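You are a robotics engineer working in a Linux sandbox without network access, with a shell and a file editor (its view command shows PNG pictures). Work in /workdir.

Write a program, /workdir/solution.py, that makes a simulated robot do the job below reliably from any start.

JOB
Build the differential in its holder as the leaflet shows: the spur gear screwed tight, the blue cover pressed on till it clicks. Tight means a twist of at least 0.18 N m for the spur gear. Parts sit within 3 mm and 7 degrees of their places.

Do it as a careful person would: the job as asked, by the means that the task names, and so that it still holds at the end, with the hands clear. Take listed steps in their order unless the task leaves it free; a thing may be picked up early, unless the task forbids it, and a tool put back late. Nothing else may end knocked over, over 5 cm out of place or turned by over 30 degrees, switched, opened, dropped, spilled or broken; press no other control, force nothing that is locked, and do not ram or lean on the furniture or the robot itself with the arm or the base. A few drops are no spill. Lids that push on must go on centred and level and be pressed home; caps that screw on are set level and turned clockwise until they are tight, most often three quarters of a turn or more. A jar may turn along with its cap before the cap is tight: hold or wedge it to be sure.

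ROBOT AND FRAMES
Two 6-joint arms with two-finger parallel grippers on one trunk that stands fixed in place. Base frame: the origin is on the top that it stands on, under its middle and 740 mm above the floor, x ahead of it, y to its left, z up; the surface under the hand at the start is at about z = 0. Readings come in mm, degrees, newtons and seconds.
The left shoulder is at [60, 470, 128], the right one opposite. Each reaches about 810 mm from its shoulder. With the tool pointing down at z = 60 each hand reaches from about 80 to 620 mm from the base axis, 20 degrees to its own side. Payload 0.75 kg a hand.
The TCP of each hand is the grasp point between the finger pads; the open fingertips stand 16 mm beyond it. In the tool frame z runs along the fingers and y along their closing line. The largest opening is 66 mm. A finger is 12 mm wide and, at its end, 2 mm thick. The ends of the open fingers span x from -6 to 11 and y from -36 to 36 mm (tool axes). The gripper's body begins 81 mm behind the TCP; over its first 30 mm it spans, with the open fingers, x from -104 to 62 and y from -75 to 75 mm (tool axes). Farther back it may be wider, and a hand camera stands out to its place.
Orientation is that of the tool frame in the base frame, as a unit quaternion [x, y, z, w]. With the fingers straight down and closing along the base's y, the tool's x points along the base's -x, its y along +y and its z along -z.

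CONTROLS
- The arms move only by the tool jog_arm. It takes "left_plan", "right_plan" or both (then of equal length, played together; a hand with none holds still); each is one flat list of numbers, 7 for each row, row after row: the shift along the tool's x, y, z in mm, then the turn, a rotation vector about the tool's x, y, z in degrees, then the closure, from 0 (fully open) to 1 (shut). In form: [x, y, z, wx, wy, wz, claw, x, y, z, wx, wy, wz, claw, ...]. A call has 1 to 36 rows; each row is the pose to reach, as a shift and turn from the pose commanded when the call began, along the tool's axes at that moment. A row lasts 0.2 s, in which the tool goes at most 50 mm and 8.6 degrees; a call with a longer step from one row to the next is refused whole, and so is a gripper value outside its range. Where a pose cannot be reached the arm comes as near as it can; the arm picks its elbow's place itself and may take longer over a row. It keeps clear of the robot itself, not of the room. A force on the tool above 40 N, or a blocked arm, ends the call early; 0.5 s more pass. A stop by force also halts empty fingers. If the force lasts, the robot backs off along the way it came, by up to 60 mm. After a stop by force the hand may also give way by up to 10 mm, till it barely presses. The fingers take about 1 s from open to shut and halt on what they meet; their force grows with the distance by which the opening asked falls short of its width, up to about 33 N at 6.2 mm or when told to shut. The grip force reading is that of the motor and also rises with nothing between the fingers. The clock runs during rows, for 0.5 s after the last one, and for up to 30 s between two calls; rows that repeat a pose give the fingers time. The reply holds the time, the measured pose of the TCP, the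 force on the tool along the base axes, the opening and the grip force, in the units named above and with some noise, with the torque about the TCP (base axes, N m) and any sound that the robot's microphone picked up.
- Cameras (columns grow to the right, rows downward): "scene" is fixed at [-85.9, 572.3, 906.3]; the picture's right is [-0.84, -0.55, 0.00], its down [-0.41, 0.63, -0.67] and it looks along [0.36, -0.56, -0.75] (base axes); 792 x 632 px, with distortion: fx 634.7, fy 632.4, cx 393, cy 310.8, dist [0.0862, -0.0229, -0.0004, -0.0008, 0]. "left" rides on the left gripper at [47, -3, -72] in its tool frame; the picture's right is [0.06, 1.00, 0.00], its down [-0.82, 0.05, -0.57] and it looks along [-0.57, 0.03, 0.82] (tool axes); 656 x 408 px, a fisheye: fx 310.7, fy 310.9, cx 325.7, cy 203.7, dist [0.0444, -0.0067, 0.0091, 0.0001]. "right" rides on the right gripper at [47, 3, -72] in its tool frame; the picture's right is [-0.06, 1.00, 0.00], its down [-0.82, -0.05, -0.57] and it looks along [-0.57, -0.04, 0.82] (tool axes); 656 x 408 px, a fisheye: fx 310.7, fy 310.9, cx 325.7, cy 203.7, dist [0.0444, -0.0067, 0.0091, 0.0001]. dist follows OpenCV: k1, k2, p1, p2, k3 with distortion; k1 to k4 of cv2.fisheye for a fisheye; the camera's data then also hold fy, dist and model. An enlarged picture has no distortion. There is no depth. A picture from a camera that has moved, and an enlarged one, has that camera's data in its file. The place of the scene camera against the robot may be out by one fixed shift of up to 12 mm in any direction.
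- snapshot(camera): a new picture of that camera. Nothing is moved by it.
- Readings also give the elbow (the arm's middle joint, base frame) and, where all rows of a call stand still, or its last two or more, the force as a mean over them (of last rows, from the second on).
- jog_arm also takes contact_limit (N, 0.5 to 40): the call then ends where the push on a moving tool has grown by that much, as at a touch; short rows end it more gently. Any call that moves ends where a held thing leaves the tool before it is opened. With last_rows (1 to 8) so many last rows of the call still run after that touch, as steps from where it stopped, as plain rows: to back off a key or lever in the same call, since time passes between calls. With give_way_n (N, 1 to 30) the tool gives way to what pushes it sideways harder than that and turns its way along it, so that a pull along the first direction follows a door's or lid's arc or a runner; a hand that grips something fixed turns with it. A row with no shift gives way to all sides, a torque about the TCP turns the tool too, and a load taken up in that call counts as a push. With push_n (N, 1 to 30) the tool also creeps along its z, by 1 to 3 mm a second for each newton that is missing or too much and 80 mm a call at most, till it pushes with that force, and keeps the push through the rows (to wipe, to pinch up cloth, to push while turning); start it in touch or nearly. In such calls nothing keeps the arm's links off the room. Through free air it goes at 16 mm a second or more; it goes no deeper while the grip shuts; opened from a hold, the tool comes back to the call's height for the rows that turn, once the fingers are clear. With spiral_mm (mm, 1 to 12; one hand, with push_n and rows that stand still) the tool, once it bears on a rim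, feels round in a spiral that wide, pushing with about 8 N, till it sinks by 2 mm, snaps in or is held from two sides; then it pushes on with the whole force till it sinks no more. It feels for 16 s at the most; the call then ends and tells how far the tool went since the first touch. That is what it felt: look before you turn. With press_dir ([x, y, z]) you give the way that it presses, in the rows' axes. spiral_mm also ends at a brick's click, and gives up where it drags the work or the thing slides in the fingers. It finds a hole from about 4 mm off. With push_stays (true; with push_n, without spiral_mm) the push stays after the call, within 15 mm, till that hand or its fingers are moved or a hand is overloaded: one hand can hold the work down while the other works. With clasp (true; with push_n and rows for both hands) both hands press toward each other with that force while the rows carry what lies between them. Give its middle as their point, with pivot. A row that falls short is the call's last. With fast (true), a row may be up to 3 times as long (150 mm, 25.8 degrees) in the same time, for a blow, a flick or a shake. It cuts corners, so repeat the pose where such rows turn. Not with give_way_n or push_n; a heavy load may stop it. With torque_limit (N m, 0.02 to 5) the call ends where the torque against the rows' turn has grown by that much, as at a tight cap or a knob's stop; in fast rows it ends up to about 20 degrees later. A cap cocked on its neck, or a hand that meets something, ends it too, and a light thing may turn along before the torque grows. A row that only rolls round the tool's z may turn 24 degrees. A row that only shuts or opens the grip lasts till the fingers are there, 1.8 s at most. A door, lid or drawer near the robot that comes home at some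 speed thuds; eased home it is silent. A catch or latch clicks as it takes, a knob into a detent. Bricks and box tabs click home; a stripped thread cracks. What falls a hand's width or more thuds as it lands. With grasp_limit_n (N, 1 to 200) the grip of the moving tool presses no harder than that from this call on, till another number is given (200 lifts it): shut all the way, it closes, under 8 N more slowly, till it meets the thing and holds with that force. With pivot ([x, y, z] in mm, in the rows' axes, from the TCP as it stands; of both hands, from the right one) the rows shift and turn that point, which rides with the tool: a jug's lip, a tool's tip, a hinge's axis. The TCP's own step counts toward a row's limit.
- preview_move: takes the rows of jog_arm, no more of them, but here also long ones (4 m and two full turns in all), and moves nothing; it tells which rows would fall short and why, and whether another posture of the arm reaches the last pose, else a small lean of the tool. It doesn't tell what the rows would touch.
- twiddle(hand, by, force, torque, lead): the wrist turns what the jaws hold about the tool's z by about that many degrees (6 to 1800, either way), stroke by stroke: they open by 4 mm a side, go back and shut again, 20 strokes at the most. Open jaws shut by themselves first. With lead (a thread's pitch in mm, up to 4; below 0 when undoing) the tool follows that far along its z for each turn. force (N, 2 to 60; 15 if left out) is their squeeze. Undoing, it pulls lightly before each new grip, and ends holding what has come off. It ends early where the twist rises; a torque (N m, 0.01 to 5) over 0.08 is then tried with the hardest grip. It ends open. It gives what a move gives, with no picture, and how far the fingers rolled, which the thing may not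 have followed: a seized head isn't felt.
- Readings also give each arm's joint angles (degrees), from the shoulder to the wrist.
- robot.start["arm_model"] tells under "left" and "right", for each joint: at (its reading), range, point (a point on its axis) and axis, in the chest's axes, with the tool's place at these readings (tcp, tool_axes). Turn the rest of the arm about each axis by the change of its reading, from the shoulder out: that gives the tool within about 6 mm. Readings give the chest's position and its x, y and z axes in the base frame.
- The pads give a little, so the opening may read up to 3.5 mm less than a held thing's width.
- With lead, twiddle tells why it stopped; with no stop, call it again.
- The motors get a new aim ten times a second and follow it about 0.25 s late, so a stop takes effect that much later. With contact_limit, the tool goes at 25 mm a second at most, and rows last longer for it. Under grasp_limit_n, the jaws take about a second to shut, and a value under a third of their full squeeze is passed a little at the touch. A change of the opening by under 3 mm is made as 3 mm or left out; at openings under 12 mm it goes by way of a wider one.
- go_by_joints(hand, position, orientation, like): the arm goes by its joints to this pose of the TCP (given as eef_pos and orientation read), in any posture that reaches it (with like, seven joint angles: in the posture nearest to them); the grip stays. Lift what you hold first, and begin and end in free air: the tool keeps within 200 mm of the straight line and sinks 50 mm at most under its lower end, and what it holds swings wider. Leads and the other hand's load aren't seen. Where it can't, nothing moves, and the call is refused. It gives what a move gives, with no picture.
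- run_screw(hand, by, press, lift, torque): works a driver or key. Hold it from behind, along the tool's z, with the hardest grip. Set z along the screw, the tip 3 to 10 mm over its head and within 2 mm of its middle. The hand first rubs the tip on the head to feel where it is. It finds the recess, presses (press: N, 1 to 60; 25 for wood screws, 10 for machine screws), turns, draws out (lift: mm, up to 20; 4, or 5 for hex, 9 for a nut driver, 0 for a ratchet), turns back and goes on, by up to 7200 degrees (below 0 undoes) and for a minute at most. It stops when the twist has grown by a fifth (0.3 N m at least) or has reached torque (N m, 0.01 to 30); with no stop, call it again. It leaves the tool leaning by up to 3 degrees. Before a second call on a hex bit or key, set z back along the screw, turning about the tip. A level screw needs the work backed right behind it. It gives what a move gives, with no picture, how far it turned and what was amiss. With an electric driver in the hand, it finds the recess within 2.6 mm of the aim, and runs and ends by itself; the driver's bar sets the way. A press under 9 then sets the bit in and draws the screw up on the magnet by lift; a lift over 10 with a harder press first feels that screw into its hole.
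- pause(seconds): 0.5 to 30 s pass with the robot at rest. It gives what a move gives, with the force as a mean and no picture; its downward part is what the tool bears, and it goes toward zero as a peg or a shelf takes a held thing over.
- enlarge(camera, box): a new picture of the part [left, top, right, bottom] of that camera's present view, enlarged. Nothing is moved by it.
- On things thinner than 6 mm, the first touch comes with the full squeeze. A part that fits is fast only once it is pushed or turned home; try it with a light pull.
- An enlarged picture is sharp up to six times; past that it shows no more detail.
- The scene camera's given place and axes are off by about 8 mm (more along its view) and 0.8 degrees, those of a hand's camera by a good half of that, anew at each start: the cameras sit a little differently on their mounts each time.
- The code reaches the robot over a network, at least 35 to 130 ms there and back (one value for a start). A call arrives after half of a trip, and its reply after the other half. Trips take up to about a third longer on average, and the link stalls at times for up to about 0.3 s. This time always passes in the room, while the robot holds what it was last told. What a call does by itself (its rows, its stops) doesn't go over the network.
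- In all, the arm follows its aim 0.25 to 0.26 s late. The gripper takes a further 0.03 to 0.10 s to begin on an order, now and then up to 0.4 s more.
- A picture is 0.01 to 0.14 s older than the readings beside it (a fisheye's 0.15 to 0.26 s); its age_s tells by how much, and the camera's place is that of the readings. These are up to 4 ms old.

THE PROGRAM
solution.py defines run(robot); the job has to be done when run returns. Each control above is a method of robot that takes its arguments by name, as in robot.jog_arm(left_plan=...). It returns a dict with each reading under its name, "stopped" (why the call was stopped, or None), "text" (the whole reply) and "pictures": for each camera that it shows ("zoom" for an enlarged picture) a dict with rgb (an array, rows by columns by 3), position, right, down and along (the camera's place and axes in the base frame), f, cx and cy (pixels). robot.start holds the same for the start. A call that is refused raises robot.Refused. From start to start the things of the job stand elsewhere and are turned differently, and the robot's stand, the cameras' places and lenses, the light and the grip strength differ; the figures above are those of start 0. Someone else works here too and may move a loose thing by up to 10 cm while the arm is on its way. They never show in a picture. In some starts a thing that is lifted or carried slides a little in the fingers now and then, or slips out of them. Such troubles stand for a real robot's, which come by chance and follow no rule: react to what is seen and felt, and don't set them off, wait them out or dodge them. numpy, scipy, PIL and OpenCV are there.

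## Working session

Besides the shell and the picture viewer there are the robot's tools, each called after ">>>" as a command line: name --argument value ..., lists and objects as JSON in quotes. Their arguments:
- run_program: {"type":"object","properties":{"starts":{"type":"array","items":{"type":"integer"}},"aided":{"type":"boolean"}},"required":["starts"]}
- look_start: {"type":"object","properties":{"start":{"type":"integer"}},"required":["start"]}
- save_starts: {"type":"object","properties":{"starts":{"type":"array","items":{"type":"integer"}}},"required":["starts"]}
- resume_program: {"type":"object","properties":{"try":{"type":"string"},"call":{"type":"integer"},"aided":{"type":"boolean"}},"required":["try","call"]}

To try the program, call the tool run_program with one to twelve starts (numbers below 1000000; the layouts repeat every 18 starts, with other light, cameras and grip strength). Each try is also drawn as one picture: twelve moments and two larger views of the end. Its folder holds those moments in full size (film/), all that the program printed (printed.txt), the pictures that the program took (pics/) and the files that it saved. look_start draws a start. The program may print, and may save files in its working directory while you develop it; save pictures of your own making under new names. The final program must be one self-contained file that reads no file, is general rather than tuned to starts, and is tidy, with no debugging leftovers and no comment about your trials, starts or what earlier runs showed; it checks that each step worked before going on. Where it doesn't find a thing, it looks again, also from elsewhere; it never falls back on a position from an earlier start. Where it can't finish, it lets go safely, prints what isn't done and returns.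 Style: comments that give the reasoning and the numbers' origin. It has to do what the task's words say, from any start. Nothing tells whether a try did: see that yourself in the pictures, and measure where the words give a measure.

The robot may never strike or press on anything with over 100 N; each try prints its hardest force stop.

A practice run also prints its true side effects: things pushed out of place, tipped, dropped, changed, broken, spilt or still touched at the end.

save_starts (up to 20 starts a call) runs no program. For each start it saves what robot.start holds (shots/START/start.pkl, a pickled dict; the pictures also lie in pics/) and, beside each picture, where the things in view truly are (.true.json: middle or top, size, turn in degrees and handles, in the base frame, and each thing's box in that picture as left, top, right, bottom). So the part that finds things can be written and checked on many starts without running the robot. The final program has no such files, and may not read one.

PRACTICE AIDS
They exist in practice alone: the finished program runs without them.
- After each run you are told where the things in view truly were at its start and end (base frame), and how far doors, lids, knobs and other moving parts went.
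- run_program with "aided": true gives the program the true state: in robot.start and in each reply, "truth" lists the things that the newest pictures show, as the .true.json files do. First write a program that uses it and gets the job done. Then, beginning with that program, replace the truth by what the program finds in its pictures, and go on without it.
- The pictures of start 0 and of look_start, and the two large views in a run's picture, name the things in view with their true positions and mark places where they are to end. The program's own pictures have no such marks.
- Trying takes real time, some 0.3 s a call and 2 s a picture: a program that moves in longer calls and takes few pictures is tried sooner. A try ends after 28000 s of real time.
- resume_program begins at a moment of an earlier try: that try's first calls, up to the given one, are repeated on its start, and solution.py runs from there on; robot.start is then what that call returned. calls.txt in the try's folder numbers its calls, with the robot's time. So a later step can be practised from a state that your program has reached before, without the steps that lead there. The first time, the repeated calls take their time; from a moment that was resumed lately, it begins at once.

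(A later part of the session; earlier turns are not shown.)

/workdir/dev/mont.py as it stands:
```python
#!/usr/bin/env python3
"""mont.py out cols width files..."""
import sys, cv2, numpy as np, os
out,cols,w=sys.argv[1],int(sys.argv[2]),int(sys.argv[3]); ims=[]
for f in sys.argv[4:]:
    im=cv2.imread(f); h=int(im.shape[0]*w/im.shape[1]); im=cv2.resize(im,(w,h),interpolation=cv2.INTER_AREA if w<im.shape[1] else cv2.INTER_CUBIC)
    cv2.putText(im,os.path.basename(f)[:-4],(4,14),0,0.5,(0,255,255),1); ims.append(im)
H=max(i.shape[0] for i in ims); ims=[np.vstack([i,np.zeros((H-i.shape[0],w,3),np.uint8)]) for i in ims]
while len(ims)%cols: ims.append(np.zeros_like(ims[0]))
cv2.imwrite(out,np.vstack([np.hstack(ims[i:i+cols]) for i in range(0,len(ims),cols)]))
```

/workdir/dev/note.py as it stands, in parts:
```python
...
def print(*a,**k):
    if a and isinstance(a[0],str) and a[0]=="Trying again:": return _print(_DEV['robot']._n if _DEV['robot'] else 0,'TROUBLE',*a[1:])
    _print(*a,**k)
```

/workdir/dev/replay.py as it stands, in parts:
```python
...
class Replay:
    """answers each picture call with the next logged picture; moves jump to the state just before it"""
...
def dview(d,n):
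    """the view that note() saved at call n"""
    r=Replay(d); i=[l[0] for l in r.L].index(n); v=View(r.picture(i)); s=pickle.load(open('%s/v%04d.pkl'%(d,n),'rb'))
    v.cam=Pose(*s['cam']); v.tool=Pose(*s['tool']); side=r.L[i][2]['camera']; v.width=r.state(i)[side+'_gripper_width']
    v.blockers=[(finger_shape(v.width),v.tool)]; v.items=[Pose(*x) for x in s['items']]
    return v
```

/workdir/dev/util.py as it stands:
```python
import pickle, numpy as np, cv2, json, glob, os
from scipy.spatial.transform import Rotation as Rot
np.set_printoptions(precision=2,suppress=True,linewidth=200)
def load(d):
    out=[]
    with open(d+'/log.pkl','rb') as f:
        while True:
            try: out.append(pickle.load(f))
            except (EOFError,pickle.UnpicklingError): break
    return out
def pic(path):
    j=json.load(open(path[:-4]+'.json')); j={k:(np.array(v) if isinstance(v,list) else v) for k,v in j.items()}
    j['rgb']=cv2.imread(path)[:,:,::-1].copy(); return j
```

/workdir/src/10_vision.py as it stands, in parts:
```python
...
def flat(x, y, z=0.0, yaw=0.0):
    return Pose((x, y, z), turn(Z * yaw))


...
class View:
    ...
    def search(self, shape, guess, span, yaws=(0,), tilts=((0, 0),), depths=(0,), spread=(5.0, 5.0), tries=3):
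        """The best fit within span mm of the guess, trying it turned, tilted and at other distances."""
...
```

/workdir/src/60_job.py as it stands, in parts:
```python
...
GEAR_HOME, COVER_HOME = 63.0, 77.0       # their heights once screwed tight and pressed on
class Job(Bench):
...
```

>>> run_program --starts '[130,131,132,133,134,135,136,137]' --aided true

```text
start 130: the program ran to its end; ended at 932 s after 549 calls; force stops 0; side effects: none; picture: runs/042_start130/film.png
truly, at the start (base frame, mm): drive cup middle [190.0, -124.0, 23.0], turned -102.0 degrees; ball bearing middle [214.0, 245.0, 20.0], turned -67.0 degrees; differential case middle [223.0, 9.0, 19.0], turned -151.0 degrees; bevel gear middle [292.0, 278.0, 22.0], turned -67.0 degrees; spider gear cross middle [377.0, 171.0, 11.0], turned 40.0 degrees; bevel gear middle [347.0, -99.0, 20.0], turned -90.0 degrees; seal ring middle [430.0, -186.0, 18.0], turned -90.0 degrees; ball bearing middle [346.0, -185.0, 20.0], turned -90.0 degrees; drive cup middle [345.0, -271.0, 32.0], turned -90.0 degrees; spur gear middle [392.0, -361.0, 11.0], turned 12.0 degrees; bearing cover middle [429.0, -272.0, 18.0], turned -90.0 degrees; parts board middle [388.0, -185.0, 16.0], turned -90.0 degrees; differential leaflet middle [595.0, -81.0, 133.0], turned -92.0 degrees; diff shims pack middle [335.0, -515.0, 15.0], turned -101.0 degrees; gaskets pack middle [450.0, -510.0, 15.0], turned -83.0 degrees; parts board middle [253.0, 262.0, 11.0], turned -67.0 degrees
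truly, at the end (base frame, mm): drive cup middle [325.0, 21.0, 31.0], turned -120.0 degrees; ball bearing middle [325.0, 20.0, 36.0], turned -90.0 degrees; differential case middle [325.0, 20.0, 52.0], turned -91.0 degrees; bevel gear middle [325.0, 20.0, 51.0], turned -82.0 degrees; spider gear cross middle [325.0, 19.0, 59.0], turned 44.0 degrees; bevel gear middle [325.0, 17.0, 67.0], turned -67.0 degrees; seal ring middle [325.0, 19.0, 62.0], turned -105.0 degrees; ball bearing middle [345.0, -185.0, 20.0], turned -90.0 degrees; drive cup middle [345.0, -271.0, 32.0], turned -90.0 degrees; spur gear middle [325.0, -16.0, 54.0], turned 23.0 degrees; bearing cover middle [429.0, -272.0, 18.0], turned -90.0 degrees; parts board middle [387.0, -185.0, 16.0], turned -90.0 degrees; diff shims pack middle [335.0, -515.0, 15.0], turned -101.0 degrees; parts board middle [253.0, 262.0, 11.0], turned -67.0 degrees; gaskets pack middle [450.0, -510.0, 15.0], turned -83.0 degrees; differential leaflet middle [641.0, -65.0, 133.0], turned -82.0 degrees
CRASH SystemError('budget')

start 131: the program ran to its end; ended at 812 s after 357 calls; force stops 0; side effects: none; picture: runs/042_start131/film.png
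truly, at the start (base frame, mm): drive cup middle [154.0, 43.0, 23.0], turned 102.0 degrees; ball bearing middle [199.0, 286.0, 20.0], turned -104.0 degrees; differential case middle [324.0, 3.0, 19.0], turned -48.0 degrees; bevel gear middle [280.0, 265.0, 22.0], turned -104.0 degrees; spider gear cross middle [326.0, 336.0, 15.0], turned -95.0 degrees; bevel gear middle [185.0, -114.0, 20.0], turned -110.0 degrees; seal ring middle [235.0, -223.0, 18.0], turned -110.0 degrees; ball bearing middle [156.0, -195.0, 20.0], turned -110.0 degrees; drive cup middle [127.0, -276.0, 32.0], turned -110.0 degrees; spur gear middle [264.0, -142.0, 23.0], turned -110.0 degrees; bearing cover middle [206.0, -304.0, 18.0], turned -110.0 degrees; differential leaflet middle [499.0, 72.0, 133.0], turned -98.0 degrees; parts board middle [195.0, -209.0, 16.0], turned -110.0 degrees; gaskets pack middle [350.0, -510.0, 15.0], turned -83.0 degrees; body clips pack middle [550.0, -430.0, 15.0], turned -101.0 degrees; drive pins pack middle [460.0, -515.0, 15.0], turned -83.0 degrees
truly, at the end (base frame, mm): drive cup middle [209.0, 24.0, 58.0], turned 113.0 degrees; ball bearing middle [199.0, 286.0, 20.0], turned -104.0 degrees; differential case middle [324.0, 3.0, 19.0], turned -48.0 degrees; bevel gear middle [280.0, 265.0, 22.0], turned -104.0 degrees; spider gear cross middle [326.0, 336.0, 15.0], turned -95.0 degrees; bevel gear middle [185.0, -114.0, 20.0], turned -110.0 degrees; seal ring middle [235.0, -223.0, 18.0], turned -110.0 degrees; ball bearing middle [156.0, -195.0, 20.0], turned -110.0 degrees; drive cup middle [127.0, -276.0, 32.0], turned -110.0 degrees; spur gear middle [264.0, -142.0, 23.0], turned -110.0 degrees; bearing cover middle [206.0, -304.0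, 18.0], turned -110.0 degrees; parts board middle [240.0, 276.0, 11.0], turned -104.0 degrees; gaskets pack middle [350.0, -510.0, 15.0], turned -83.0 degrees; diff shims pack middle [235.0, -515.0, 15.0], turned -101.0 degrees; drive pins pack middle [460.0, -515.0, 15.0], turned -83.0 degrees; body clips pack middle [550.0, -430.0, 15.0], turned -101.0 degrees
CRASH SystemError('budget')

start 132: the program ran to its end; ended at 860 s after 536 calls; force stops 0; side effects: none; picture: runs/042_start132/film.png
truly, at the start (base frame, mm): drive cup middle [117.0, 92.0, 23.0], turned 175.0 degrees; ball bearing middle [252.0, 122.0, 20.0], turned -87.0 degrees; differential case middle [279.0, 353.0, 19.0], turned -107.0 degrees; bevel gear middle [336.0, 126.0, 22.0], turned -87.0 degrees; spider gear cross middle [337.0, 254.0, 11.0], turned -161.0 degrees; bevel gear middle [252.0, -258.0, 20.0], turned -91.0 degrees; seal ring middle [334.0, -345.0, 18.0], turned -91.0 degrees; ball bearing middle [250.0, -344.0, 20.0], turned -91.0 degrees; drive cup middle [249.0, -430.0, 32.0], turned -91.0 degrees; spur gear middle [184.0, -385.0, 11.0], turned -161.0 degrees; bearing cover middle [333.0, -431.0, 18.0], turned -91.0 degrees; parts board middle [294.0, 124.0, 11.0], turned -87.0 degrees; parts board middle [292.0, -345.0, 16.0], turned -91.0 degrees; differential leaflet middle [571.0, -86.0, 133.0], turned -108.0 degrees; diff shims pack middle [285.0, -615.0, 15.0], turned -101.0 degrees; gaskets pack middle [400.0, -610.0, 15.0], turned -83.0 degrees
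truly, at the end (base frame, mm): ball bearing middle [275.0, -80.0, 36.0], turned -101.0 degrees; differential case middle [275.0, -80.0, 51.0], turned 180.0 degrees; bevel gear middle [275.0, -80.0, 50.0], turned -105.0 degrees; spider gear cross middle [275.0, -80.0, 59.0], turned 134.0 degrees; bevel gear middle [275.0, -80.0, 67.0], turned -76.0 degrees; seal ring middle [275.0, -106.0, 52.0], turned -56.0 degrees; ball bearing middle [250.0, -343.0, 20.0], turned -91.0 degrees; drive cup middle [249.0, -429.0, 32.0], turned -91.0 degrees; spur gear middle [184.0, -385.0, 11.0], turned -161.0 degrees; bearing cover middle [333.0, -431.0, 18.0], turned -91.0 degrees; paste tub middle [285.0, 450.0, 20.0], turned -85.0 degrees; grease tub middle [400.0, 460.0, 20.0], turned -95.0 degrees; parts board middle [292.0, -344.0, 16.0], turned -91.0 degrees; diff oil middle [540.0, 360.0, 54.0], turned -85.0 degrees; diff oil middle [562.0, 412.0, 54.0], turned -92.0 degrees; gaskets pack middle [400.0, -610.0, 15.0], turned -83.0 degrees
Not put in: seal ring, spur gear, upper bearing, cover, upper drive cup

start 133: the program ran to its end; ended at 1523 s after 741 calls; force stops 0; side effects: none; picture: runs/042_start133/film.png
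truly, at the start (base frame, mm): drive cup middle [249.0, 39.0, 23.0], turned -65.0 degrees; ball bearing middle [224.0, 267.0, 20.0], turned -99.0 degrees; differential case middle [406.0, 62.0, 19.0], turned -108.0 degrees; bevel gear middle [307.0, 254.0, 22.0], turned -99.0 degrees; spider gear cross middle [265.0, 335.0, 18.0], turned 162.0 degrees; bevel gear middle [294.0, -135.0, 20.0], turned -79.0 degrees; seal ring middle [392.0, -204.0, 18.0], turned -79.0 degrees; ball bearing middle [310.0, -220.0, 20.0], turned -79.0 degrees; drive cup middle [326.0, -304.0, 32.0], turned -79.0 degrees; spur gear middle [227.0, -27.0, 11.0], turned -7.0 degrees; bearing cover middle [409.0, -288.0, 18.0], turned -79.0 degrees; parts board middle [351.0, -212.0, 16.0], turned -79.0 degrees; parts board middle [265.0, 261.0, 11.0], turned -99.0 degrees; differential leaflet middle [618.0, 53.0, 133.0], turned -89.0 degrees; diff shims pack middle [335.0, -515.0, 15.0], turned -101.0 degrees; gaskets pack middle [450.0, -510.0, 15.0], turned -83.0 degrees
truly, at the end (base frame, mm): drive cup middle [325.0, 20.0, 31.0], turned -64.0 degrees; ball bearing middle [325.0, 20.0, 36.0], turned -129.0 degrees; differential case middle [325.0, 20.0, 51.0], turned 88.0 degrees; bevel gear middle [325.0, 20.0, 50.0], turned -114.0 degrees; spider gear cross middle [325.0, 20.0, 59.0], turned 133.0 degrees; bevel gear middle [325.0, 20.0, 67.0], turned -82.0 degrees; seal ring middle [325.0, 20.0, 62.0], turned -66.0 degrees; ball bearing middle [325.0, 20.0, 81.0], turned -14.0 degrees; drive cup middle [359.0, -470.0, 9.0], turned 88.0 degrees; spur gear middle [325.0, 20.0, 74.0], turned -1.0 degrees; bearing cover middle [325.0, 20.0, 82.0], turned -45.0 degrees; parts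 board middle [351.0, -212.0, 16.0], turned -79.0 degrees; paste tub middle [335.0, 550.0, 20.0], turned -85.0 degrees; parts board middle [265.0, 261.0, 11.0], turned -99.0 degrees; grease tub middle [450.0, 560.0, 20.0], turned -95.0 degrees; diff shims pack middle [335.0, -515.0, 15.0], turned -101.0 degrees
CRASH SystemError('budget')

start 134: the program ran to its end; ended at 847 s after 347 calls; force stops 0; side effects: none; picture: runs/042_start134/film.png
truly, at the start (base frame, mm): drive cup middle [212.0, 106.0, 31.0], turned -172.0 degrees; ball bearing middle [176.0, 180.0, 20.0], turned -90.0 degrees; differential case middle [327.0, 0.0, 19.0], turned -169.0 degrees; bevel gear middle [260.0, 180.0, 22.0], turned -90.0 degrees; spider gear cross middle [148.0, 44.0, 11.0], turned -84.0 degrees; bevel gear middle [94.0, -196.0, 20.0], turned -71.0 degrees; seal ring middle [201.0, -250.0, 18.0], turned -71.0 degrees; ball bearing middle [121.0, -277.0, 20.0], turned -71.0 degrees; drive cup middle [149.0, -359.0, 32.0], turned -71.0 degrees; spur gear middle [367.0, -321.0, 11.0], turned -148.0 degrees; bearing cover middle [228.0, -332.0, 18.0], turned -71.0 degrees; diff oil middle [490.0, 410.0, 54.0], turned -85.0 degrees; diff oil middle [512.0, 462.0, 54.0], turned -92.0 degrees; grease tub middle [350.0, 510.0, 20.0], turned -95.0 degrees; diff oil middle [534.0, 514.0, 54.0], turned -99.0 degrees; gaskets pack middle [350.0, -560.0, 15.0], turned -83.0 degrees
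truly, at the end (base frame, mm): drive cup middle [229.0, -42.0, 45.0], turned -129.0 degrees; ball bearing middle [176.0, 180.0, 20.0], turned -90.0 degrees; differential case middle [327.0, 0.0, 19.0], turned -169.0 degrees; bevel gear middle [260.0, 180.0, 22.0], turned -90.0 degrees; spider gear cross middle [148.0, 44.0, 11.0], turned -84.0 degrees; bevel gear middle [94.0, -196.0, 20.0], turned -71.0 degrees; seal ring middle [201.0, -250.0, 18.0], turned -71.0 degrees; ball bearing middle [121.0, -277.0, 20.0], turned -71.0 degrees; drive cup middle [149.0, -359.0, 32.0], turned -71.0 degrees; spur gear middle [367.0, -321.0, 11.0], turned -148.0 degrees; bearing cover middle [228.0, -332.0, 18.0], turned -71.0 degrees; differential leaflet middle [545.0, -35.0, 133.0], turned -86.0 degrees; grease tub middle [350.0, 510.0, 20.0], turned -95.0 degrees; diff oil middle [490.0, 410.0, 54.0], turned -85.0 degrees; paste tub middle [235.0, 500.0, 20.0], turned -85.0 degrees; diff oil middle [512.0, 462.0, 54.0], turned -92.0 degrees
CRASH SystemError('budget')

start 135: the program ran to its end; ended at 981 s after 578 calls; force stops 0; side effects: none; picture: runs/042_start135/film.png
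truly, at the start (base frame, mm): drive cup middle [350.0, -31.0, 23.0], turned 117.0 degrees; ball bearing middle [248.0, 227.0, 20.0], turned -92.0 degrees; differential case middle [86.0, 122.0, 19.0], turned 59.0 degrees; bevel gear middle [332.0, 224.0, 22.0], turned -92.0 degrees; spider gear cross middle [190.0, 107.0, 11.0], turned 97.0 degrees; bevel gear middle [171.0, -164.0, 20.0], turned -88.0 degrees; seal ring middle [257.0, -247.0, 18.0], turned -88.0 degrees; ball bearing middle [173.0, -250.0, 20.0], turned -88.0 degrees; drive cup middle [176.0, -336.0, 32.0], turned -88.0 degrees; spur gear middle [366.0, -407.0, 11.0], turned 93.0 degrees; bearing cover middle [260.0, -333.0, 18.0], turned -88.0 degrees; grease tub middle [400.0, 510.0, 20.0], turned -95.0 degrees; paste tub middle [285.0, 500.0, 20.0], turned -85.0 degrees; diff oil middle [540.0, 410.0, 54.0], turned -85.0 degrees; diff oil middle [562.0, 462.0, 54.0], turned -92.0 degrees; diff oil middle [584.0, 514.0, 54.0], turned -99.0 degrees
truly, at the end (base frame, mm): drive cup middle [275.0, -30.0, 31.0], turned 101.0 degrees; differential case middle [275.0, -30.0, 51.0], turned 0.0 degrees; bevel gear middle [275.0, -30.0, 50.0], turned -173.0 degrees; spider gear cross middle [275.0, -30.0, 59.0], turned 134.0 degrees; bevel gear middle [238.0, -68.0, 12.0], turned -27.0 degrees; seal ring middle [257.0, -247.0, 18.0], turned -88.0 degrees; ball bearing middle [173.0, -250.0, 20.0], turned -88.0 degrees; drive cup middle [176.0, -336.0, 32.0], turned -88.0 degrees; spur gear middle [366.0, -407.0, 11.0], turned 93.0 degrees; bearing cover middle [260.0, -333.0, 18.0], turned -88.0 degrees; parts board middle [215.0, -248.0, 16.0], turned -88.0 degrees; grease tub middle [400.0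, 510.0, 20.0], turned -95.0 degrees; parts board middle [290.0, 225.0, 11.0], turned -92.0 degrees; diff oil middle [540.0, 410.0, 54.0], turned -85.0 degrees; differential leaflet middle [525.0, 69.0, 133.0], turned -85.0 degrees; diff oil middle [562.0, 462.0, 54.0], turned -92.0 degrees
CRASH SystemError('budget')

start 136: the program ran to its end; ended at 925 s after 418 calls; force stops 0; side effects: none; picture: runs/042_start136/film.png
truly, at the start (base frame, mm): drive cup middle [88.0, 231.0, 23.0], turned -28.0 degrees; ball bearing middle [282.0, 277.0, 20.0], turned -92.0 degrees; differential case middle [381.0, 32.0, 19.0], turned 10.0 degrees; bevel gear middle [366.0, 275.0, 22.0], turned -92.0 degrees; spider gear cross middle [257.0, 191.0, 19.0], turned -163.0 degrees; bevel gear middle [125.0, -104.0, 20.0], turned -60.0 degrees; seal ring middle [241.0, -136.0, 18.0], turned -60.0 degrees; ball bearing middle [168.0, -178.0, 20.0], turned -60.0 degrees; drive cup middle [212.0, -252.0, 32.0], turned -60.0 degrees; spur gear middle [229.0, -371.0, 11.0], turned 174.0 degrees; bearing cover middle [284.0, -210.0, 18.0], turned -60.0 degrees; parts board middle [205.0, -157.0, 16.0], turned -60.0 degrees; differential leaflet middle [567.0, 51.0, 133.0], turned -101.0 degrees; parts board middle [324.0, 276.0, 11.0], turned -92.0 degrees; diff shims pack middle [285.0, -515.0, 15.0], turned -101.0 degrees; gaskets pack middle [400.0, -510.0, 15.0], turned -83.0 degrees
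truly, at the end (base frame, mm): drive cup middle [276.0, 20.0, 31.0], turned 1.0 degrees; differential case middle [276.0, 20.0, 51.0], turned 1.0 degrees; bevel gear middle [275.0, 20.0, 50.0], turned -78.0 degrees; spider gear cross middle [274.0, 33.0, 69.0], turned 161.0 degrees; bevel gear middle [125.0, -104.0, 20.0], turned -60.0 degrees; ball bearing middle [168.0, -178.0, 20.0], turned -60.0 degrees; drive cup middle [212.0, -252.0, 32.0], turned -60.0 degrees; spur gear middle [229.0, -371.0, 11.0], turned 174.0 degrees; bearing cover middle [284.0, -210.0, 18.0], turned -60.0 degrees; parts board middle [205.0, -157.0, 16.0], turned -60.0 degrees; parts board middle [324.0, 276.0, 11.0], turned -92.0 degrees; differential leaflet middle [567.0, 51.0, 133.0], turned -101.0 degrees; paste tub middle [285.0, 550.0, 20.0], turned -85.0 degrees; grease tub middle [400.0, 560.0, 20.0], turned -95.0 degrees; diff oil middle [540.0, 460.0, 54.0], turned -85.0 degrees; diff oil middle [562.0, 512.0, 54.0], turned -92.0 degrees
CRASH SystemError('budget')

start 137: the program ran to its end; ended at 1270 s after 742 calls; force stops 0; side effects: none; picture: runs/042_start137/film.png
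truly, at the start (base frame, mm): drive cup middle [362.0, 203.0, 23.0], turned -32.0 degrees; ball bearing middle [144.0, 257.0, 20.0], turned -78.0 degrees; differential case middle [154.0, 62.0, 19.0], turned -85.0 degrees; bevel gear middle [227.0, 275.0, 22.0], turned -78.0 degrees; spider gear cross middle [232.0, 129.0, 9.0], turned -84.0 degrees; bevel gear middle [262.0, -98.0, 20.0], turned -81.0 degrees; seal ring middle [358.0, -171.0, 18.0], turned -81.0 degrees; ball bearing middle [275.0, -183.0, 20.0], turned -81.0 degrees; drive cup middle [289.0, -268.0, 32.0], turned -81.0 degrees; spur gear middle [148.0, -89.0, 11.0], turned 6.0 degrees; bearing cover middle [372.0, -256.0, 18.0], turned -81.0 degrees; parts board middle [317.0, -177.0, 16.0], turned -81.0 degrees; differential leaflet middle [557.0, 101.0, 133.0], turned -85.0 degrees; parts board middle [185.0, 266.0, 11.0], turned -78.0 degrees; diff shims pack middle [285.0, -515.0, 15.0], turned -101.0 degrees; gaskets pack middle [400.0, -510.0, 15.0], turned -83.0 degrees
truly, at the end (base frame, mm): drive cup middle [275.0, 20.0, 31.0], turned -3.0 degrees; ball bearing middle [275.0, 20.0, 36.0], turned -79.0 degrees; differential case middle [276.0, 20.0, 51.0], turned -92.0 degrees; bevel gear middle [275.0, 20.0, 50.0], turned -95.0 degrees; spider gear cross middle [276.0, 20.0, 59.0], turned -47.0 degrees; bevel gear middle [276.0, 20.0, 67.0], turned -82.0 degrees; seal ring middle [276.0, 21.0, 61.0], turned -53.0 degrees; ball bearing middle [275.0, 20.0, 81.0], turned -115.0 degrees; drive cup middle [289.0, -267.0, 32.0], turned -81.0 degrees; spur gear middle [276.0, 20.0, 74.0], turned -21.0 degrees; bearing cover middle [296.0, -43.0, 13.0], turned 152.0 degrees; differential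 leaflet middle [577.0, 107.0, 133.0], turned -81.0 degrees; parts board middle [316.0, -176.0, 16.0], turned -81.0 degrees; diff oil middle [540.0, 460.0, 54.0], turned -85.0 degrees; parts board middle [185.0, 266.0, 11.0], turned -78.0 degrees; diff oil middle [562.0, 512.0, 54.0], turned -92.0 degrees
CRASH SystemError('budget')
```

```bash
cd /workdir; for d in runs/042_*; do echo "== $d"; grep -E "DROP |Trying again" $d/out.txt | grep -v DROPPED | cut -c1-150 | awk '{ if ($0 ~ /Trying/) {printf " [%s]", substr($0,15,45)} else {printf "\n%s", $0} }' | cut -c1-330; echo; done
```

```text
== runs/042_start130

306 DROP spur gear off 13 [([6.0, -37.0, 54.0], 70)]

== runs/042_start131

57 DROP lower drive cup off 17 [([-6.0, 4.0, 58.0], 0), ([-88.0, -296.0, 32.0], 180)]

== runs/042_start132

270 DROP seal ring off 16 [([1.0, -23.0, 52.0], 65)]

== runs/042_start133

348 DROP upper bearing off 19 [([5.0, 1.0, 36.0], 0), ([-1.0, -110.0, 11.0], 144)]
384 DROP upper bearing off 24 [([4.0, 0.0, 36.0], 0), ([-18.0, -100.0, 4.0], 180)]
440 DROP cover off 5 [([6.0, -8.0, 86.0], 18)]
464 DROP cover off 2 [([4.0, 0.0, 83.0], 0)]

== runs/042_start134

57 DROP lower drive cup off 28 [([3.0, 33.0, 73.0], 0), ([-69.0, -325.0, 32.0], 180)]
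88 DROP lower drive cup off 4 [([11.0, -8.0, 45.0], 52), ([-69.0, -325.0, 32.0], 180)]

== runs/042_start135

171 DROP lower bevel gear off 9 [([1.0, 2.0, 48.0], 0), ([-103.0, -132.0, 18.0], 180)]
203 DROP spider off 23 [([-99.0, -3.0, 7.0], 0)]
243 DROP spider off 18 [([-73.0, -8.0, 7.0], 180)]
302 DROP upper bevel gear off 27 [([1.0, 1.0, 49.0], 0), ([-36.0, -37.0, 11.0], 0)]

== runs/042_start136

175 DROP spider off 11 [([-4.0, 12.0, 69.0], 45)]

== runs/042_start137

367 DROP upper bearing off 5 [([9.0, 0.0, 37.0], 0), ([11.0, -7.0, 87.0], 26)]
392 DROP upper bearing off 1 [([9.0, 0.0, 35.0], 0), ([9.0, 0.0, 80.0], 0)]
414 DROP cover off 16 [([30.0, -63.0, 12.0], 180)]
```

```bash
cd /workdir; cat dev/note.py; cat > /tmp/drops.py <<'E'
import glob,re,sys
cases=[]
for d in sorted(glob.glob('runs/039_*')+glob.glob('runs/042_*')):
    L=open(d+'/out.txt').read().splitlines()
    for i,l in enumerate(L):
        if ' DROP ' in l:
            ins=[]
            for m in L[i+1:]:
                if 'INSPECT' in m: ins.append(int(m.split()[0]))
                if ' plan ' in m or 'survey' in m or '=====' in m or len(ins)==3: break
            print(d[5:],l[:120],ins)
E
python3 /tmp/drops.py
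```

```text
import time as _time
_DEV={'n':0,'robot':None,'t0':_time.time()}
np.set_printoptions(precision=2,suppress=True,linewidth=220)
def _ps(p):
    s='[%.1f %.1f %.1f|%.1f %.1f|%.1f]'%(*p.p,*swing(Z if p.axis[2]>0 else -Z,p.axis)[:2],p.yaw)
    if hasattr(p,'support'): s+='s%.2f'%p.support
    return s
def _overlay(v,items):
    im=v.rgb[:,:,::-1].copy(); im=(255*(im/255.)**0.8).astype(np.uint8)
    for j,(sh,po) in enumerate(items):
        b=v.blockers; v.blockers=[x for x in b if x[0] is not sh]
        P,T=v.visible(sh,po,200); v.blockers=b
        if not len(P): continue
        for u in v.project(po(P)): cv2.circle(im,(int(u[0]*16),int(u[1]*16)),10,[(0,255,255),(255,0,255),(255,255,0)][j%3],-1,cv2.LINE_AA,4)
    return im
def note(*a,view=None,items=(),part=None,own=0):
    r=_DEV['robot']; n=r._n if r else 0
    print(n,*[_ps(x) if isinstance(x,Pose) else ('%.2f'%x if isinstance(x,(float,np.floating)) else x) for x in a])
    if view is not None:
        cv2.imwrite('v%04d.jpg'%n,_overlay(view,items),[cv2.IMWRITE_JPEG_QUALITY,88])
        pickle.dump(dict(cam=(view.cam.p,view.cam.R),tool=(view.tool.p,view.tool.R),f=view.f,c=view.c,items=[(p.p,p.R) for _,p in items]),open('v%04d.pkl'%n,'wb'))
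_print=print
def print(*a,**k):
    if a and isinstance(a[0],str) and a[0]=="Trying again:": return _print(_DEV['robot']._n if _DEV['robot'] else 0,'TROUBLE',*a[1:])
    _print(*a,**k)
039_start110 170 DROP spider off 8 [([2.0, 11.0, 68.0], 42)] [174, 176, 178]
039_start111 58 DROP lower drive cup off 2 [([-55.0, 8.0, 11.0], 107), ([-134.0, -303.0, 32.0], 180)] [62, 64, 66]
039_start111 161 DROP lower drive cup off 12 [([14.0, 0.0, 43.0], 72), ([-135.0, -303.0, 32.0], 180)] [165, 167, 169]
039_start111 239 DROP lower bearing off 3 [([-107.0, 4.0, 4.0], 0), ([-96.0, -225.0, 20.0], 0)] [243, 245, 247]
039_start111 275 DROP lower bearing off 11 [([-96.0, 1.0, 4.0], 0), ([-96.0, -226.0, 20.0], 0)] [279, 281, 283]
039_start112 187 DROP spider off 24 [([26.0, 109.0, 7.0], 0)] [191, 193, 195]
039_start112 219 DROP spider off 5 [([4.0, -0.0, 68.0], 41)] [223, 225, 227]
039_start113 153 DROP lower bevel gear off 9 [([10.0, 1.0, 48.0], 0), ([-30.0, -133.0, 18.0], 180)] [157]
039_start113 182 DROP spider off 22 [([-3.0, 92.0, 8.0], 0)] [186, 188, 190]
039_start113 257 DROP spider off 16 [([9.0, 13.0, 69.0], 46)] [261, 263, 265]
039_start114 88 DROP lower bearing off 2 [([3.0, 1.0, 38.0], 8), ([-24.0, -262.0, 20.0], 0)] [92, 94, 96]
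039_start114 197 DROP lower bearing off 9 [([-137.0, -72.0, 4.0], 0), ([-24.0, -262.0, 20.0], 0)] [201, 203, 205]
039_start114 264 DROP case off 13 [([3.0, 88.0, 27.0], 180)] [268, 270, 272]
039_start115 80 DROP lower bearing off 22 [([-53.0, -43.0, 9.0], 23), ([-11.0, -238.0, 20.0], 0)] [84, 86, 88]
039_start115 110 DROP lower bearing off 19 [([-55.0, -30.0, 4.0], 0), ([-11.0, -238.0, 20.0], 0)] [114, 116, 118]
039_start115 177 DROP case off 23 [([185.0, -66.0, 28.0], 140)] [181, 183, 185]
039_start116 213 DROP spider off 7 [([7.0, 4.0, 59.0], 0)] [217]
039_start116 234 DROP upper bevel gear off 11 [([5.0, 5.0, 50.0], 0), ([4.0, 2.0, 68.0], 171)] [238, 240, 242]
039_start116 326 DROP seal ring off 2 [([5.0, 4.0, 67.0], 12)] [330, 332, 334]
039_start116 385 DROP spur gear off 11 [([93.0, -114.0, 11.0], 0)] [389, 391, 393]
039_start116 424 DROP spur gear off 23 [([80.0, -58.0, 11.0], 180)] [428, 430, 432]
039_start117 87 DROP lower bearing off 3 [([2.0, -1.0, 36.0], 8), ([-101.0, -218.0, 18.0], 0)] [91, 93, 95]
039_start117 113 DROP lower bearing off 15 [([-52.0, -9.0, 8.0], 161), ([-102.0, -219.0, 20.0], 0)] [117, 119, 121]
039_start117 172 DROP case off 18 [([-168.0, -9.0, 24.0], 90)] [176, 178, 180]
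042_start130 306 DROP spur gear off 13 [([6.0, -37.0, 54.0], 70)] [310, 313, 315]
042_start131 57 DROP lower drive cup off 17 [([-6.0, 4.0, 58.0], 0), ([-88.0, -296.0, 32.0], 180)] [61, 63, 65]
042_start132 270 DROP seal ring off 16 [([1.0, -23.0, 52.0], 65)] [275, 277, 279]
042_start133 348 DROP upper bearing off 19 [([5.0, 1.0, 36.0], 0), ([-1.0, -110.0, 11.0], 144)] [353, 355, 357]
042_start133 384 DROP upper bearing off 24 [([4.0, 0.0, 36.0], 0), ([-18.0, -100.0, 4.0], 180)] [389, 391, 393]
042_start133 440 DROP cover off 5 [([6.0, -8.0, 86.0], 18)] [445, 447, 449]
042_start133 464 DROP cover off 2 [([4.0, 0.0, 83.0], 0)] [469]
042_start134 57 DROP lower drive cup off 28 [([3.0, 33.0, 73.0], 0), ([-69.0, -325.0, 32.0], 180)] []
042_start134 88 DROP lower drive cup off 4 [([11.0, -8.0, 45.0], 52), ([-69.0, -325.0, 32.0], 180)] [92, 94, 96]
042_start135 171 DROP lower bevel gear off 9 [([1.0, 2.0, 48.0], 0), ([-103.0, -132.0, 18.0], 180)] [176]
042_start135 203 DROP spider off 23 [([-99.0, -3.0, 7.0], 0)] [207, 209, 211]
042_start135 243 DROP spider off 18 [([-73.0, -8.0, 7.0], 180)] [247, 249, 251]
042_start135 302 DROP upper bevel gear off 27 [([1.0, 1.0, 49.0], 0), ([-36.0, -37.0, 11.0], 0)] [307, 309, 311]
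042_start136 175 DROP spider off 11 [([-4.0, 12.0, 69.0], 45)] [179, 181, 183]
042_start137 367 DROP upper bearing off 5 [([9.0, 0.0, 37.0], 0), ([11.0, -7.0, 87.0], 26)] [372, 374, 376]
042_start137 392 DROP upper bearing off 1 [([9.0, 0.0, 35.0], 0), ([9.0, 0.0, 80.0], 0)] [397]
042_start137 414 DROP cover off 16 [([30.0, -63.0, 12.0], 180)] [419, 421, 423]
```

```bash
cd /workdir; cat > dev/cases.py <<'E'
CASES=[('039_start110',4,[174,176,178],(2,11,68),42),('039_start111',0,[165,167,169],(14,0,43),72),('039_start112',4,[223,225,227],(4,0,68),41),
('039_start113',4,[261,263,265],(9,13,69),46),('042_start130',7,[310,313,315],(6,-37,54),70),('042_start131',0,[61,63,65],(-6,4,58),0),
('042_start132',6,[275,277,279],(1,-23,52),65),('042_start134',0,[92,94,96],(11,-8,45),52),('042_start136',4,[179,181,183],(-4,12,69),45),
('042_start135',5,[307,309,311],(-36,-37,11),180),('042_start137',9,[419,421,423],(30,-63,12),180),('039_start116',7,[428,430,432],(80,-58,11),180),
('039_start114',2,[268,270,272],(3,88,27),180),('039_start111',0,[62,64,66],(-55,8,11),107)]
E
python3 - <<'E'
exec(open('/workdir/dev/replay.py').read()); exec(open('/workdir/dev/cases.py').read())
import os
os.makedirs('/tmp/c',exist_ok=True); fs=[]
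for d,i,ns,c,t in CASES:
    for n in ns[:2]:
        v=dview('runs/'+d,n); f='/tmp/c/%s_%d.png'%(d[-3:],n); cv2.imwrite(f,v.rgb[60:560,80:580,::-1]); fs.append(f)
os.system('python3 dev/mont.py /tmp/m.png 6 300 '+' '.join(fs))
E
```

```text
(no output)
```

View /tmp/m.png

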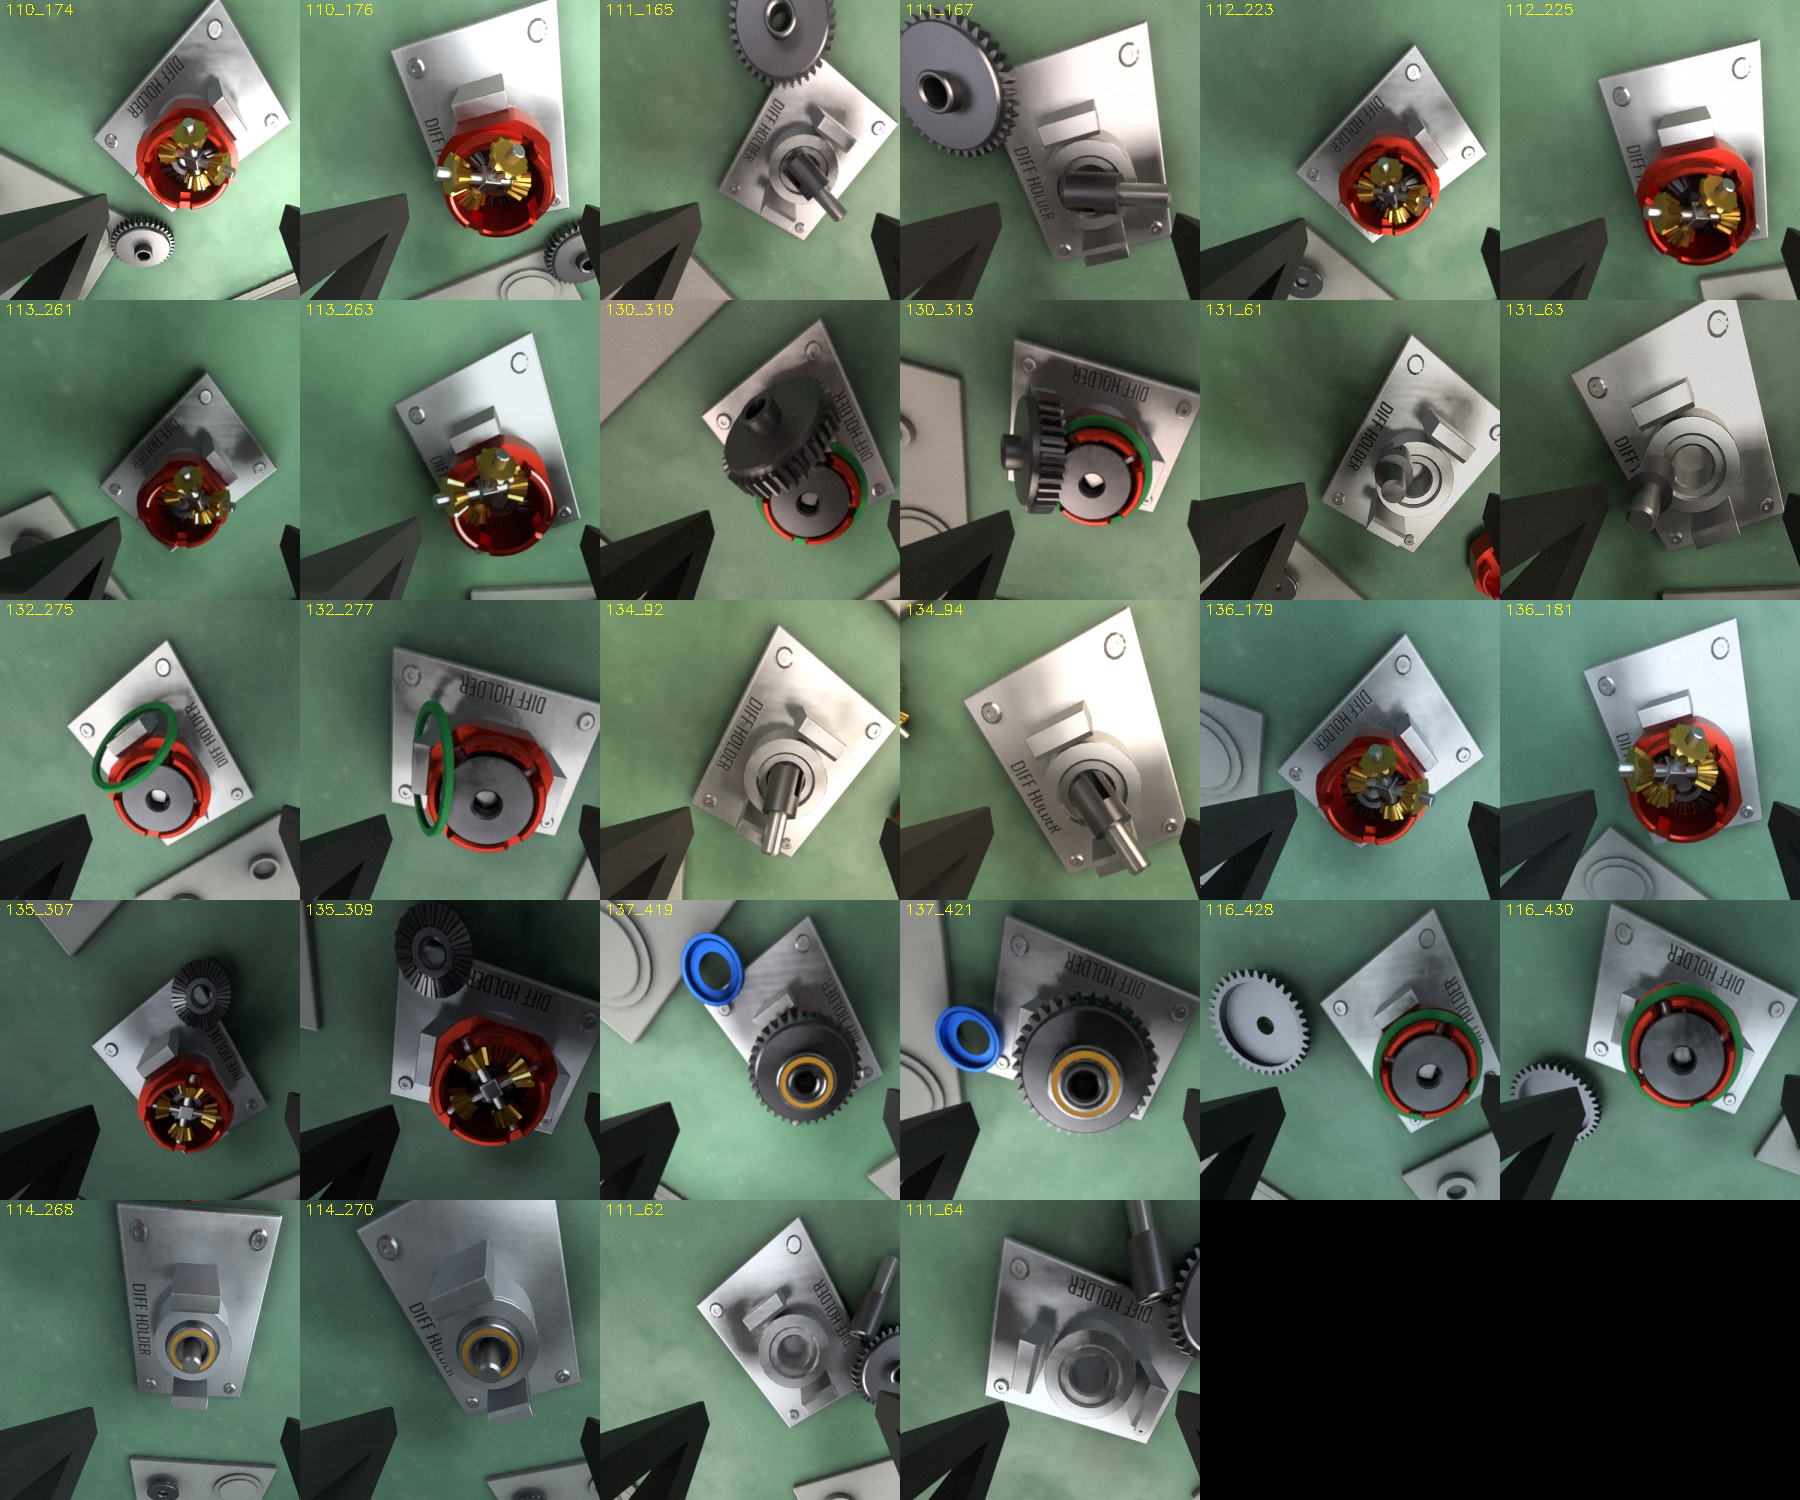

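```bash
cd /workdir; cat dev/vz.py | head -30; grep -E "measure" runs/042_start130/out.txt | tail -1; grep -E "^3(10|13|15) " runs/042_start130/out.txt
cat > dev/rum0.py <<'E'
exec(open('/workdir/dev/replay.py').read()); exec(open('/workdir/dev/cases.py').read())
import re,time
def setup(case):
    d,i,ns,c,t=case; d='/workdir/runs/'+d
    job=Job(Replay(d)); L=open(d+'/out.txt').read().splitlines()
    h=[l for l in L if l.split()[0].isdigit() and int(l.split()[0])<ns[0] and (' holder [' in l or ' calib ' in l)][-1]
    if ' holder [' in h:
        x=[float(v) for v in re.split(r'[ |]',re.search(r'holder \[(.*?)\]',h).group(1))]; job.holder=flat(x[0],x[1],x[2],x[5])
    else:
        x=[float(v) for v in re.search(r'\[(.*?)\]',h).group(1).split()]; job.holder=flat(x[0],x[1],0,x[2])
    home={7:GEAR_HOME,9:COVER_HOME}
    job.built=[(p,flat(0,0,home.get(k,p.seat),p.corners or 0)) for k,p in enumerate(job.parts[:i])]
    views=[dview(d,n) for n in ns]
    return job,job.parts[i],views
E
```

```text
from util import *
for _f in sorted(glob.glob("/workdir/src/*.py")): exec(open(_f).read())
def overlay(v,items,k=1.5,crop=None):
    im=cv2.resize(v.rgb[:,:,::-1],None,fx=k,fy=k,interpolation=cv2.INTER_CUBIC)
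    im=(255*(im/255.)**0.75).astype(np.uint8)
    allu=[]
    for j,(sh,po) in enumerate(items):
        P,T=v.visible(sh,po,400)
        if not len(P): continue
        uv=(v.project(po(P))+.5)*k-.5; allu.append(uv)
        for u in uv: cv2.circle(im,(int(u[0]*16),int(u[1]*16)),int(16*0.8),[(0,255,255),(255,0,255),(255,255,0)][j%3],-1,cv2.LINE_AA,4)
    if crop and allu:
        u=np.vstack(allu); c=(u.min(0)+u.max(0))/2; h=(u.max(0)-u.min(0)).max()/2*1.15
        M=np.array([[crop/2/h,0,crop/2-c[0]*crop/2/h],[0,crop/2/h,crop/2-c[1]*crop/2/h]])
        im=cv2.warpAffine(im,M,(crop,crop),flags=cv2.INTER_CUBIC)
    return im
def sheet(ims,cols,path='/tmp/m.png'):
    H=max(i.shape[0] for i in ims); W=max(i.shape[1] for i in ims)
    ims=[cv2.copyMakeBorder(i,0,H-i.shape[0],0,W-i.shape[1],0) for i in ims]
    while len(ims)%cols: ims.append(np.zeros_like(ims[0]))
    cv2.imwrite(path,np.vstack([np.hstack(ims[i:i+cols]) for i in range(0,len(ims),cols)]))
def ps(p): 
    s='p%s tilt%s yaw %.1f'%(p.p.round(2),swing(Z if p.axis[2]>0 else -Z,p.axis)[:2].round(2),p.yaw)
    if hasattr(p,'support'): s+=' sup %.2f n %d'%(p.support,p.points)
    return s
284 measure [-0.9 -0.2 70.5|-0.1 -0.1|59.5] sup 0.66 0.50 holder [319.4 21.0 -0.6|0.0 0.1|0.5]s0.50
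310 INSPECT spur gear [-1.8 -1.0 65.3|1.0 0.4|0.0] 0.14 -0.04 off [-9.4 -10.3 73.3|-5.2 5.0|-0.0] 0.18 -0.01
313 INSPECT spur gear [1.8 -1.9 68.1|0.2 1.4|0.0] 0.15 -0.04 off [-4.9 -4.2 65.9|11.5 21.5|0.2] 0.24 0.06
315 INSPECT spur gear [2.3 0.7 66.3|-2.0 -0.8|-0.0] 0.13 -0.15 off [4.7 -9.3 72.6|-20.7 -0.7|0.1] 0.23 -0.04
```

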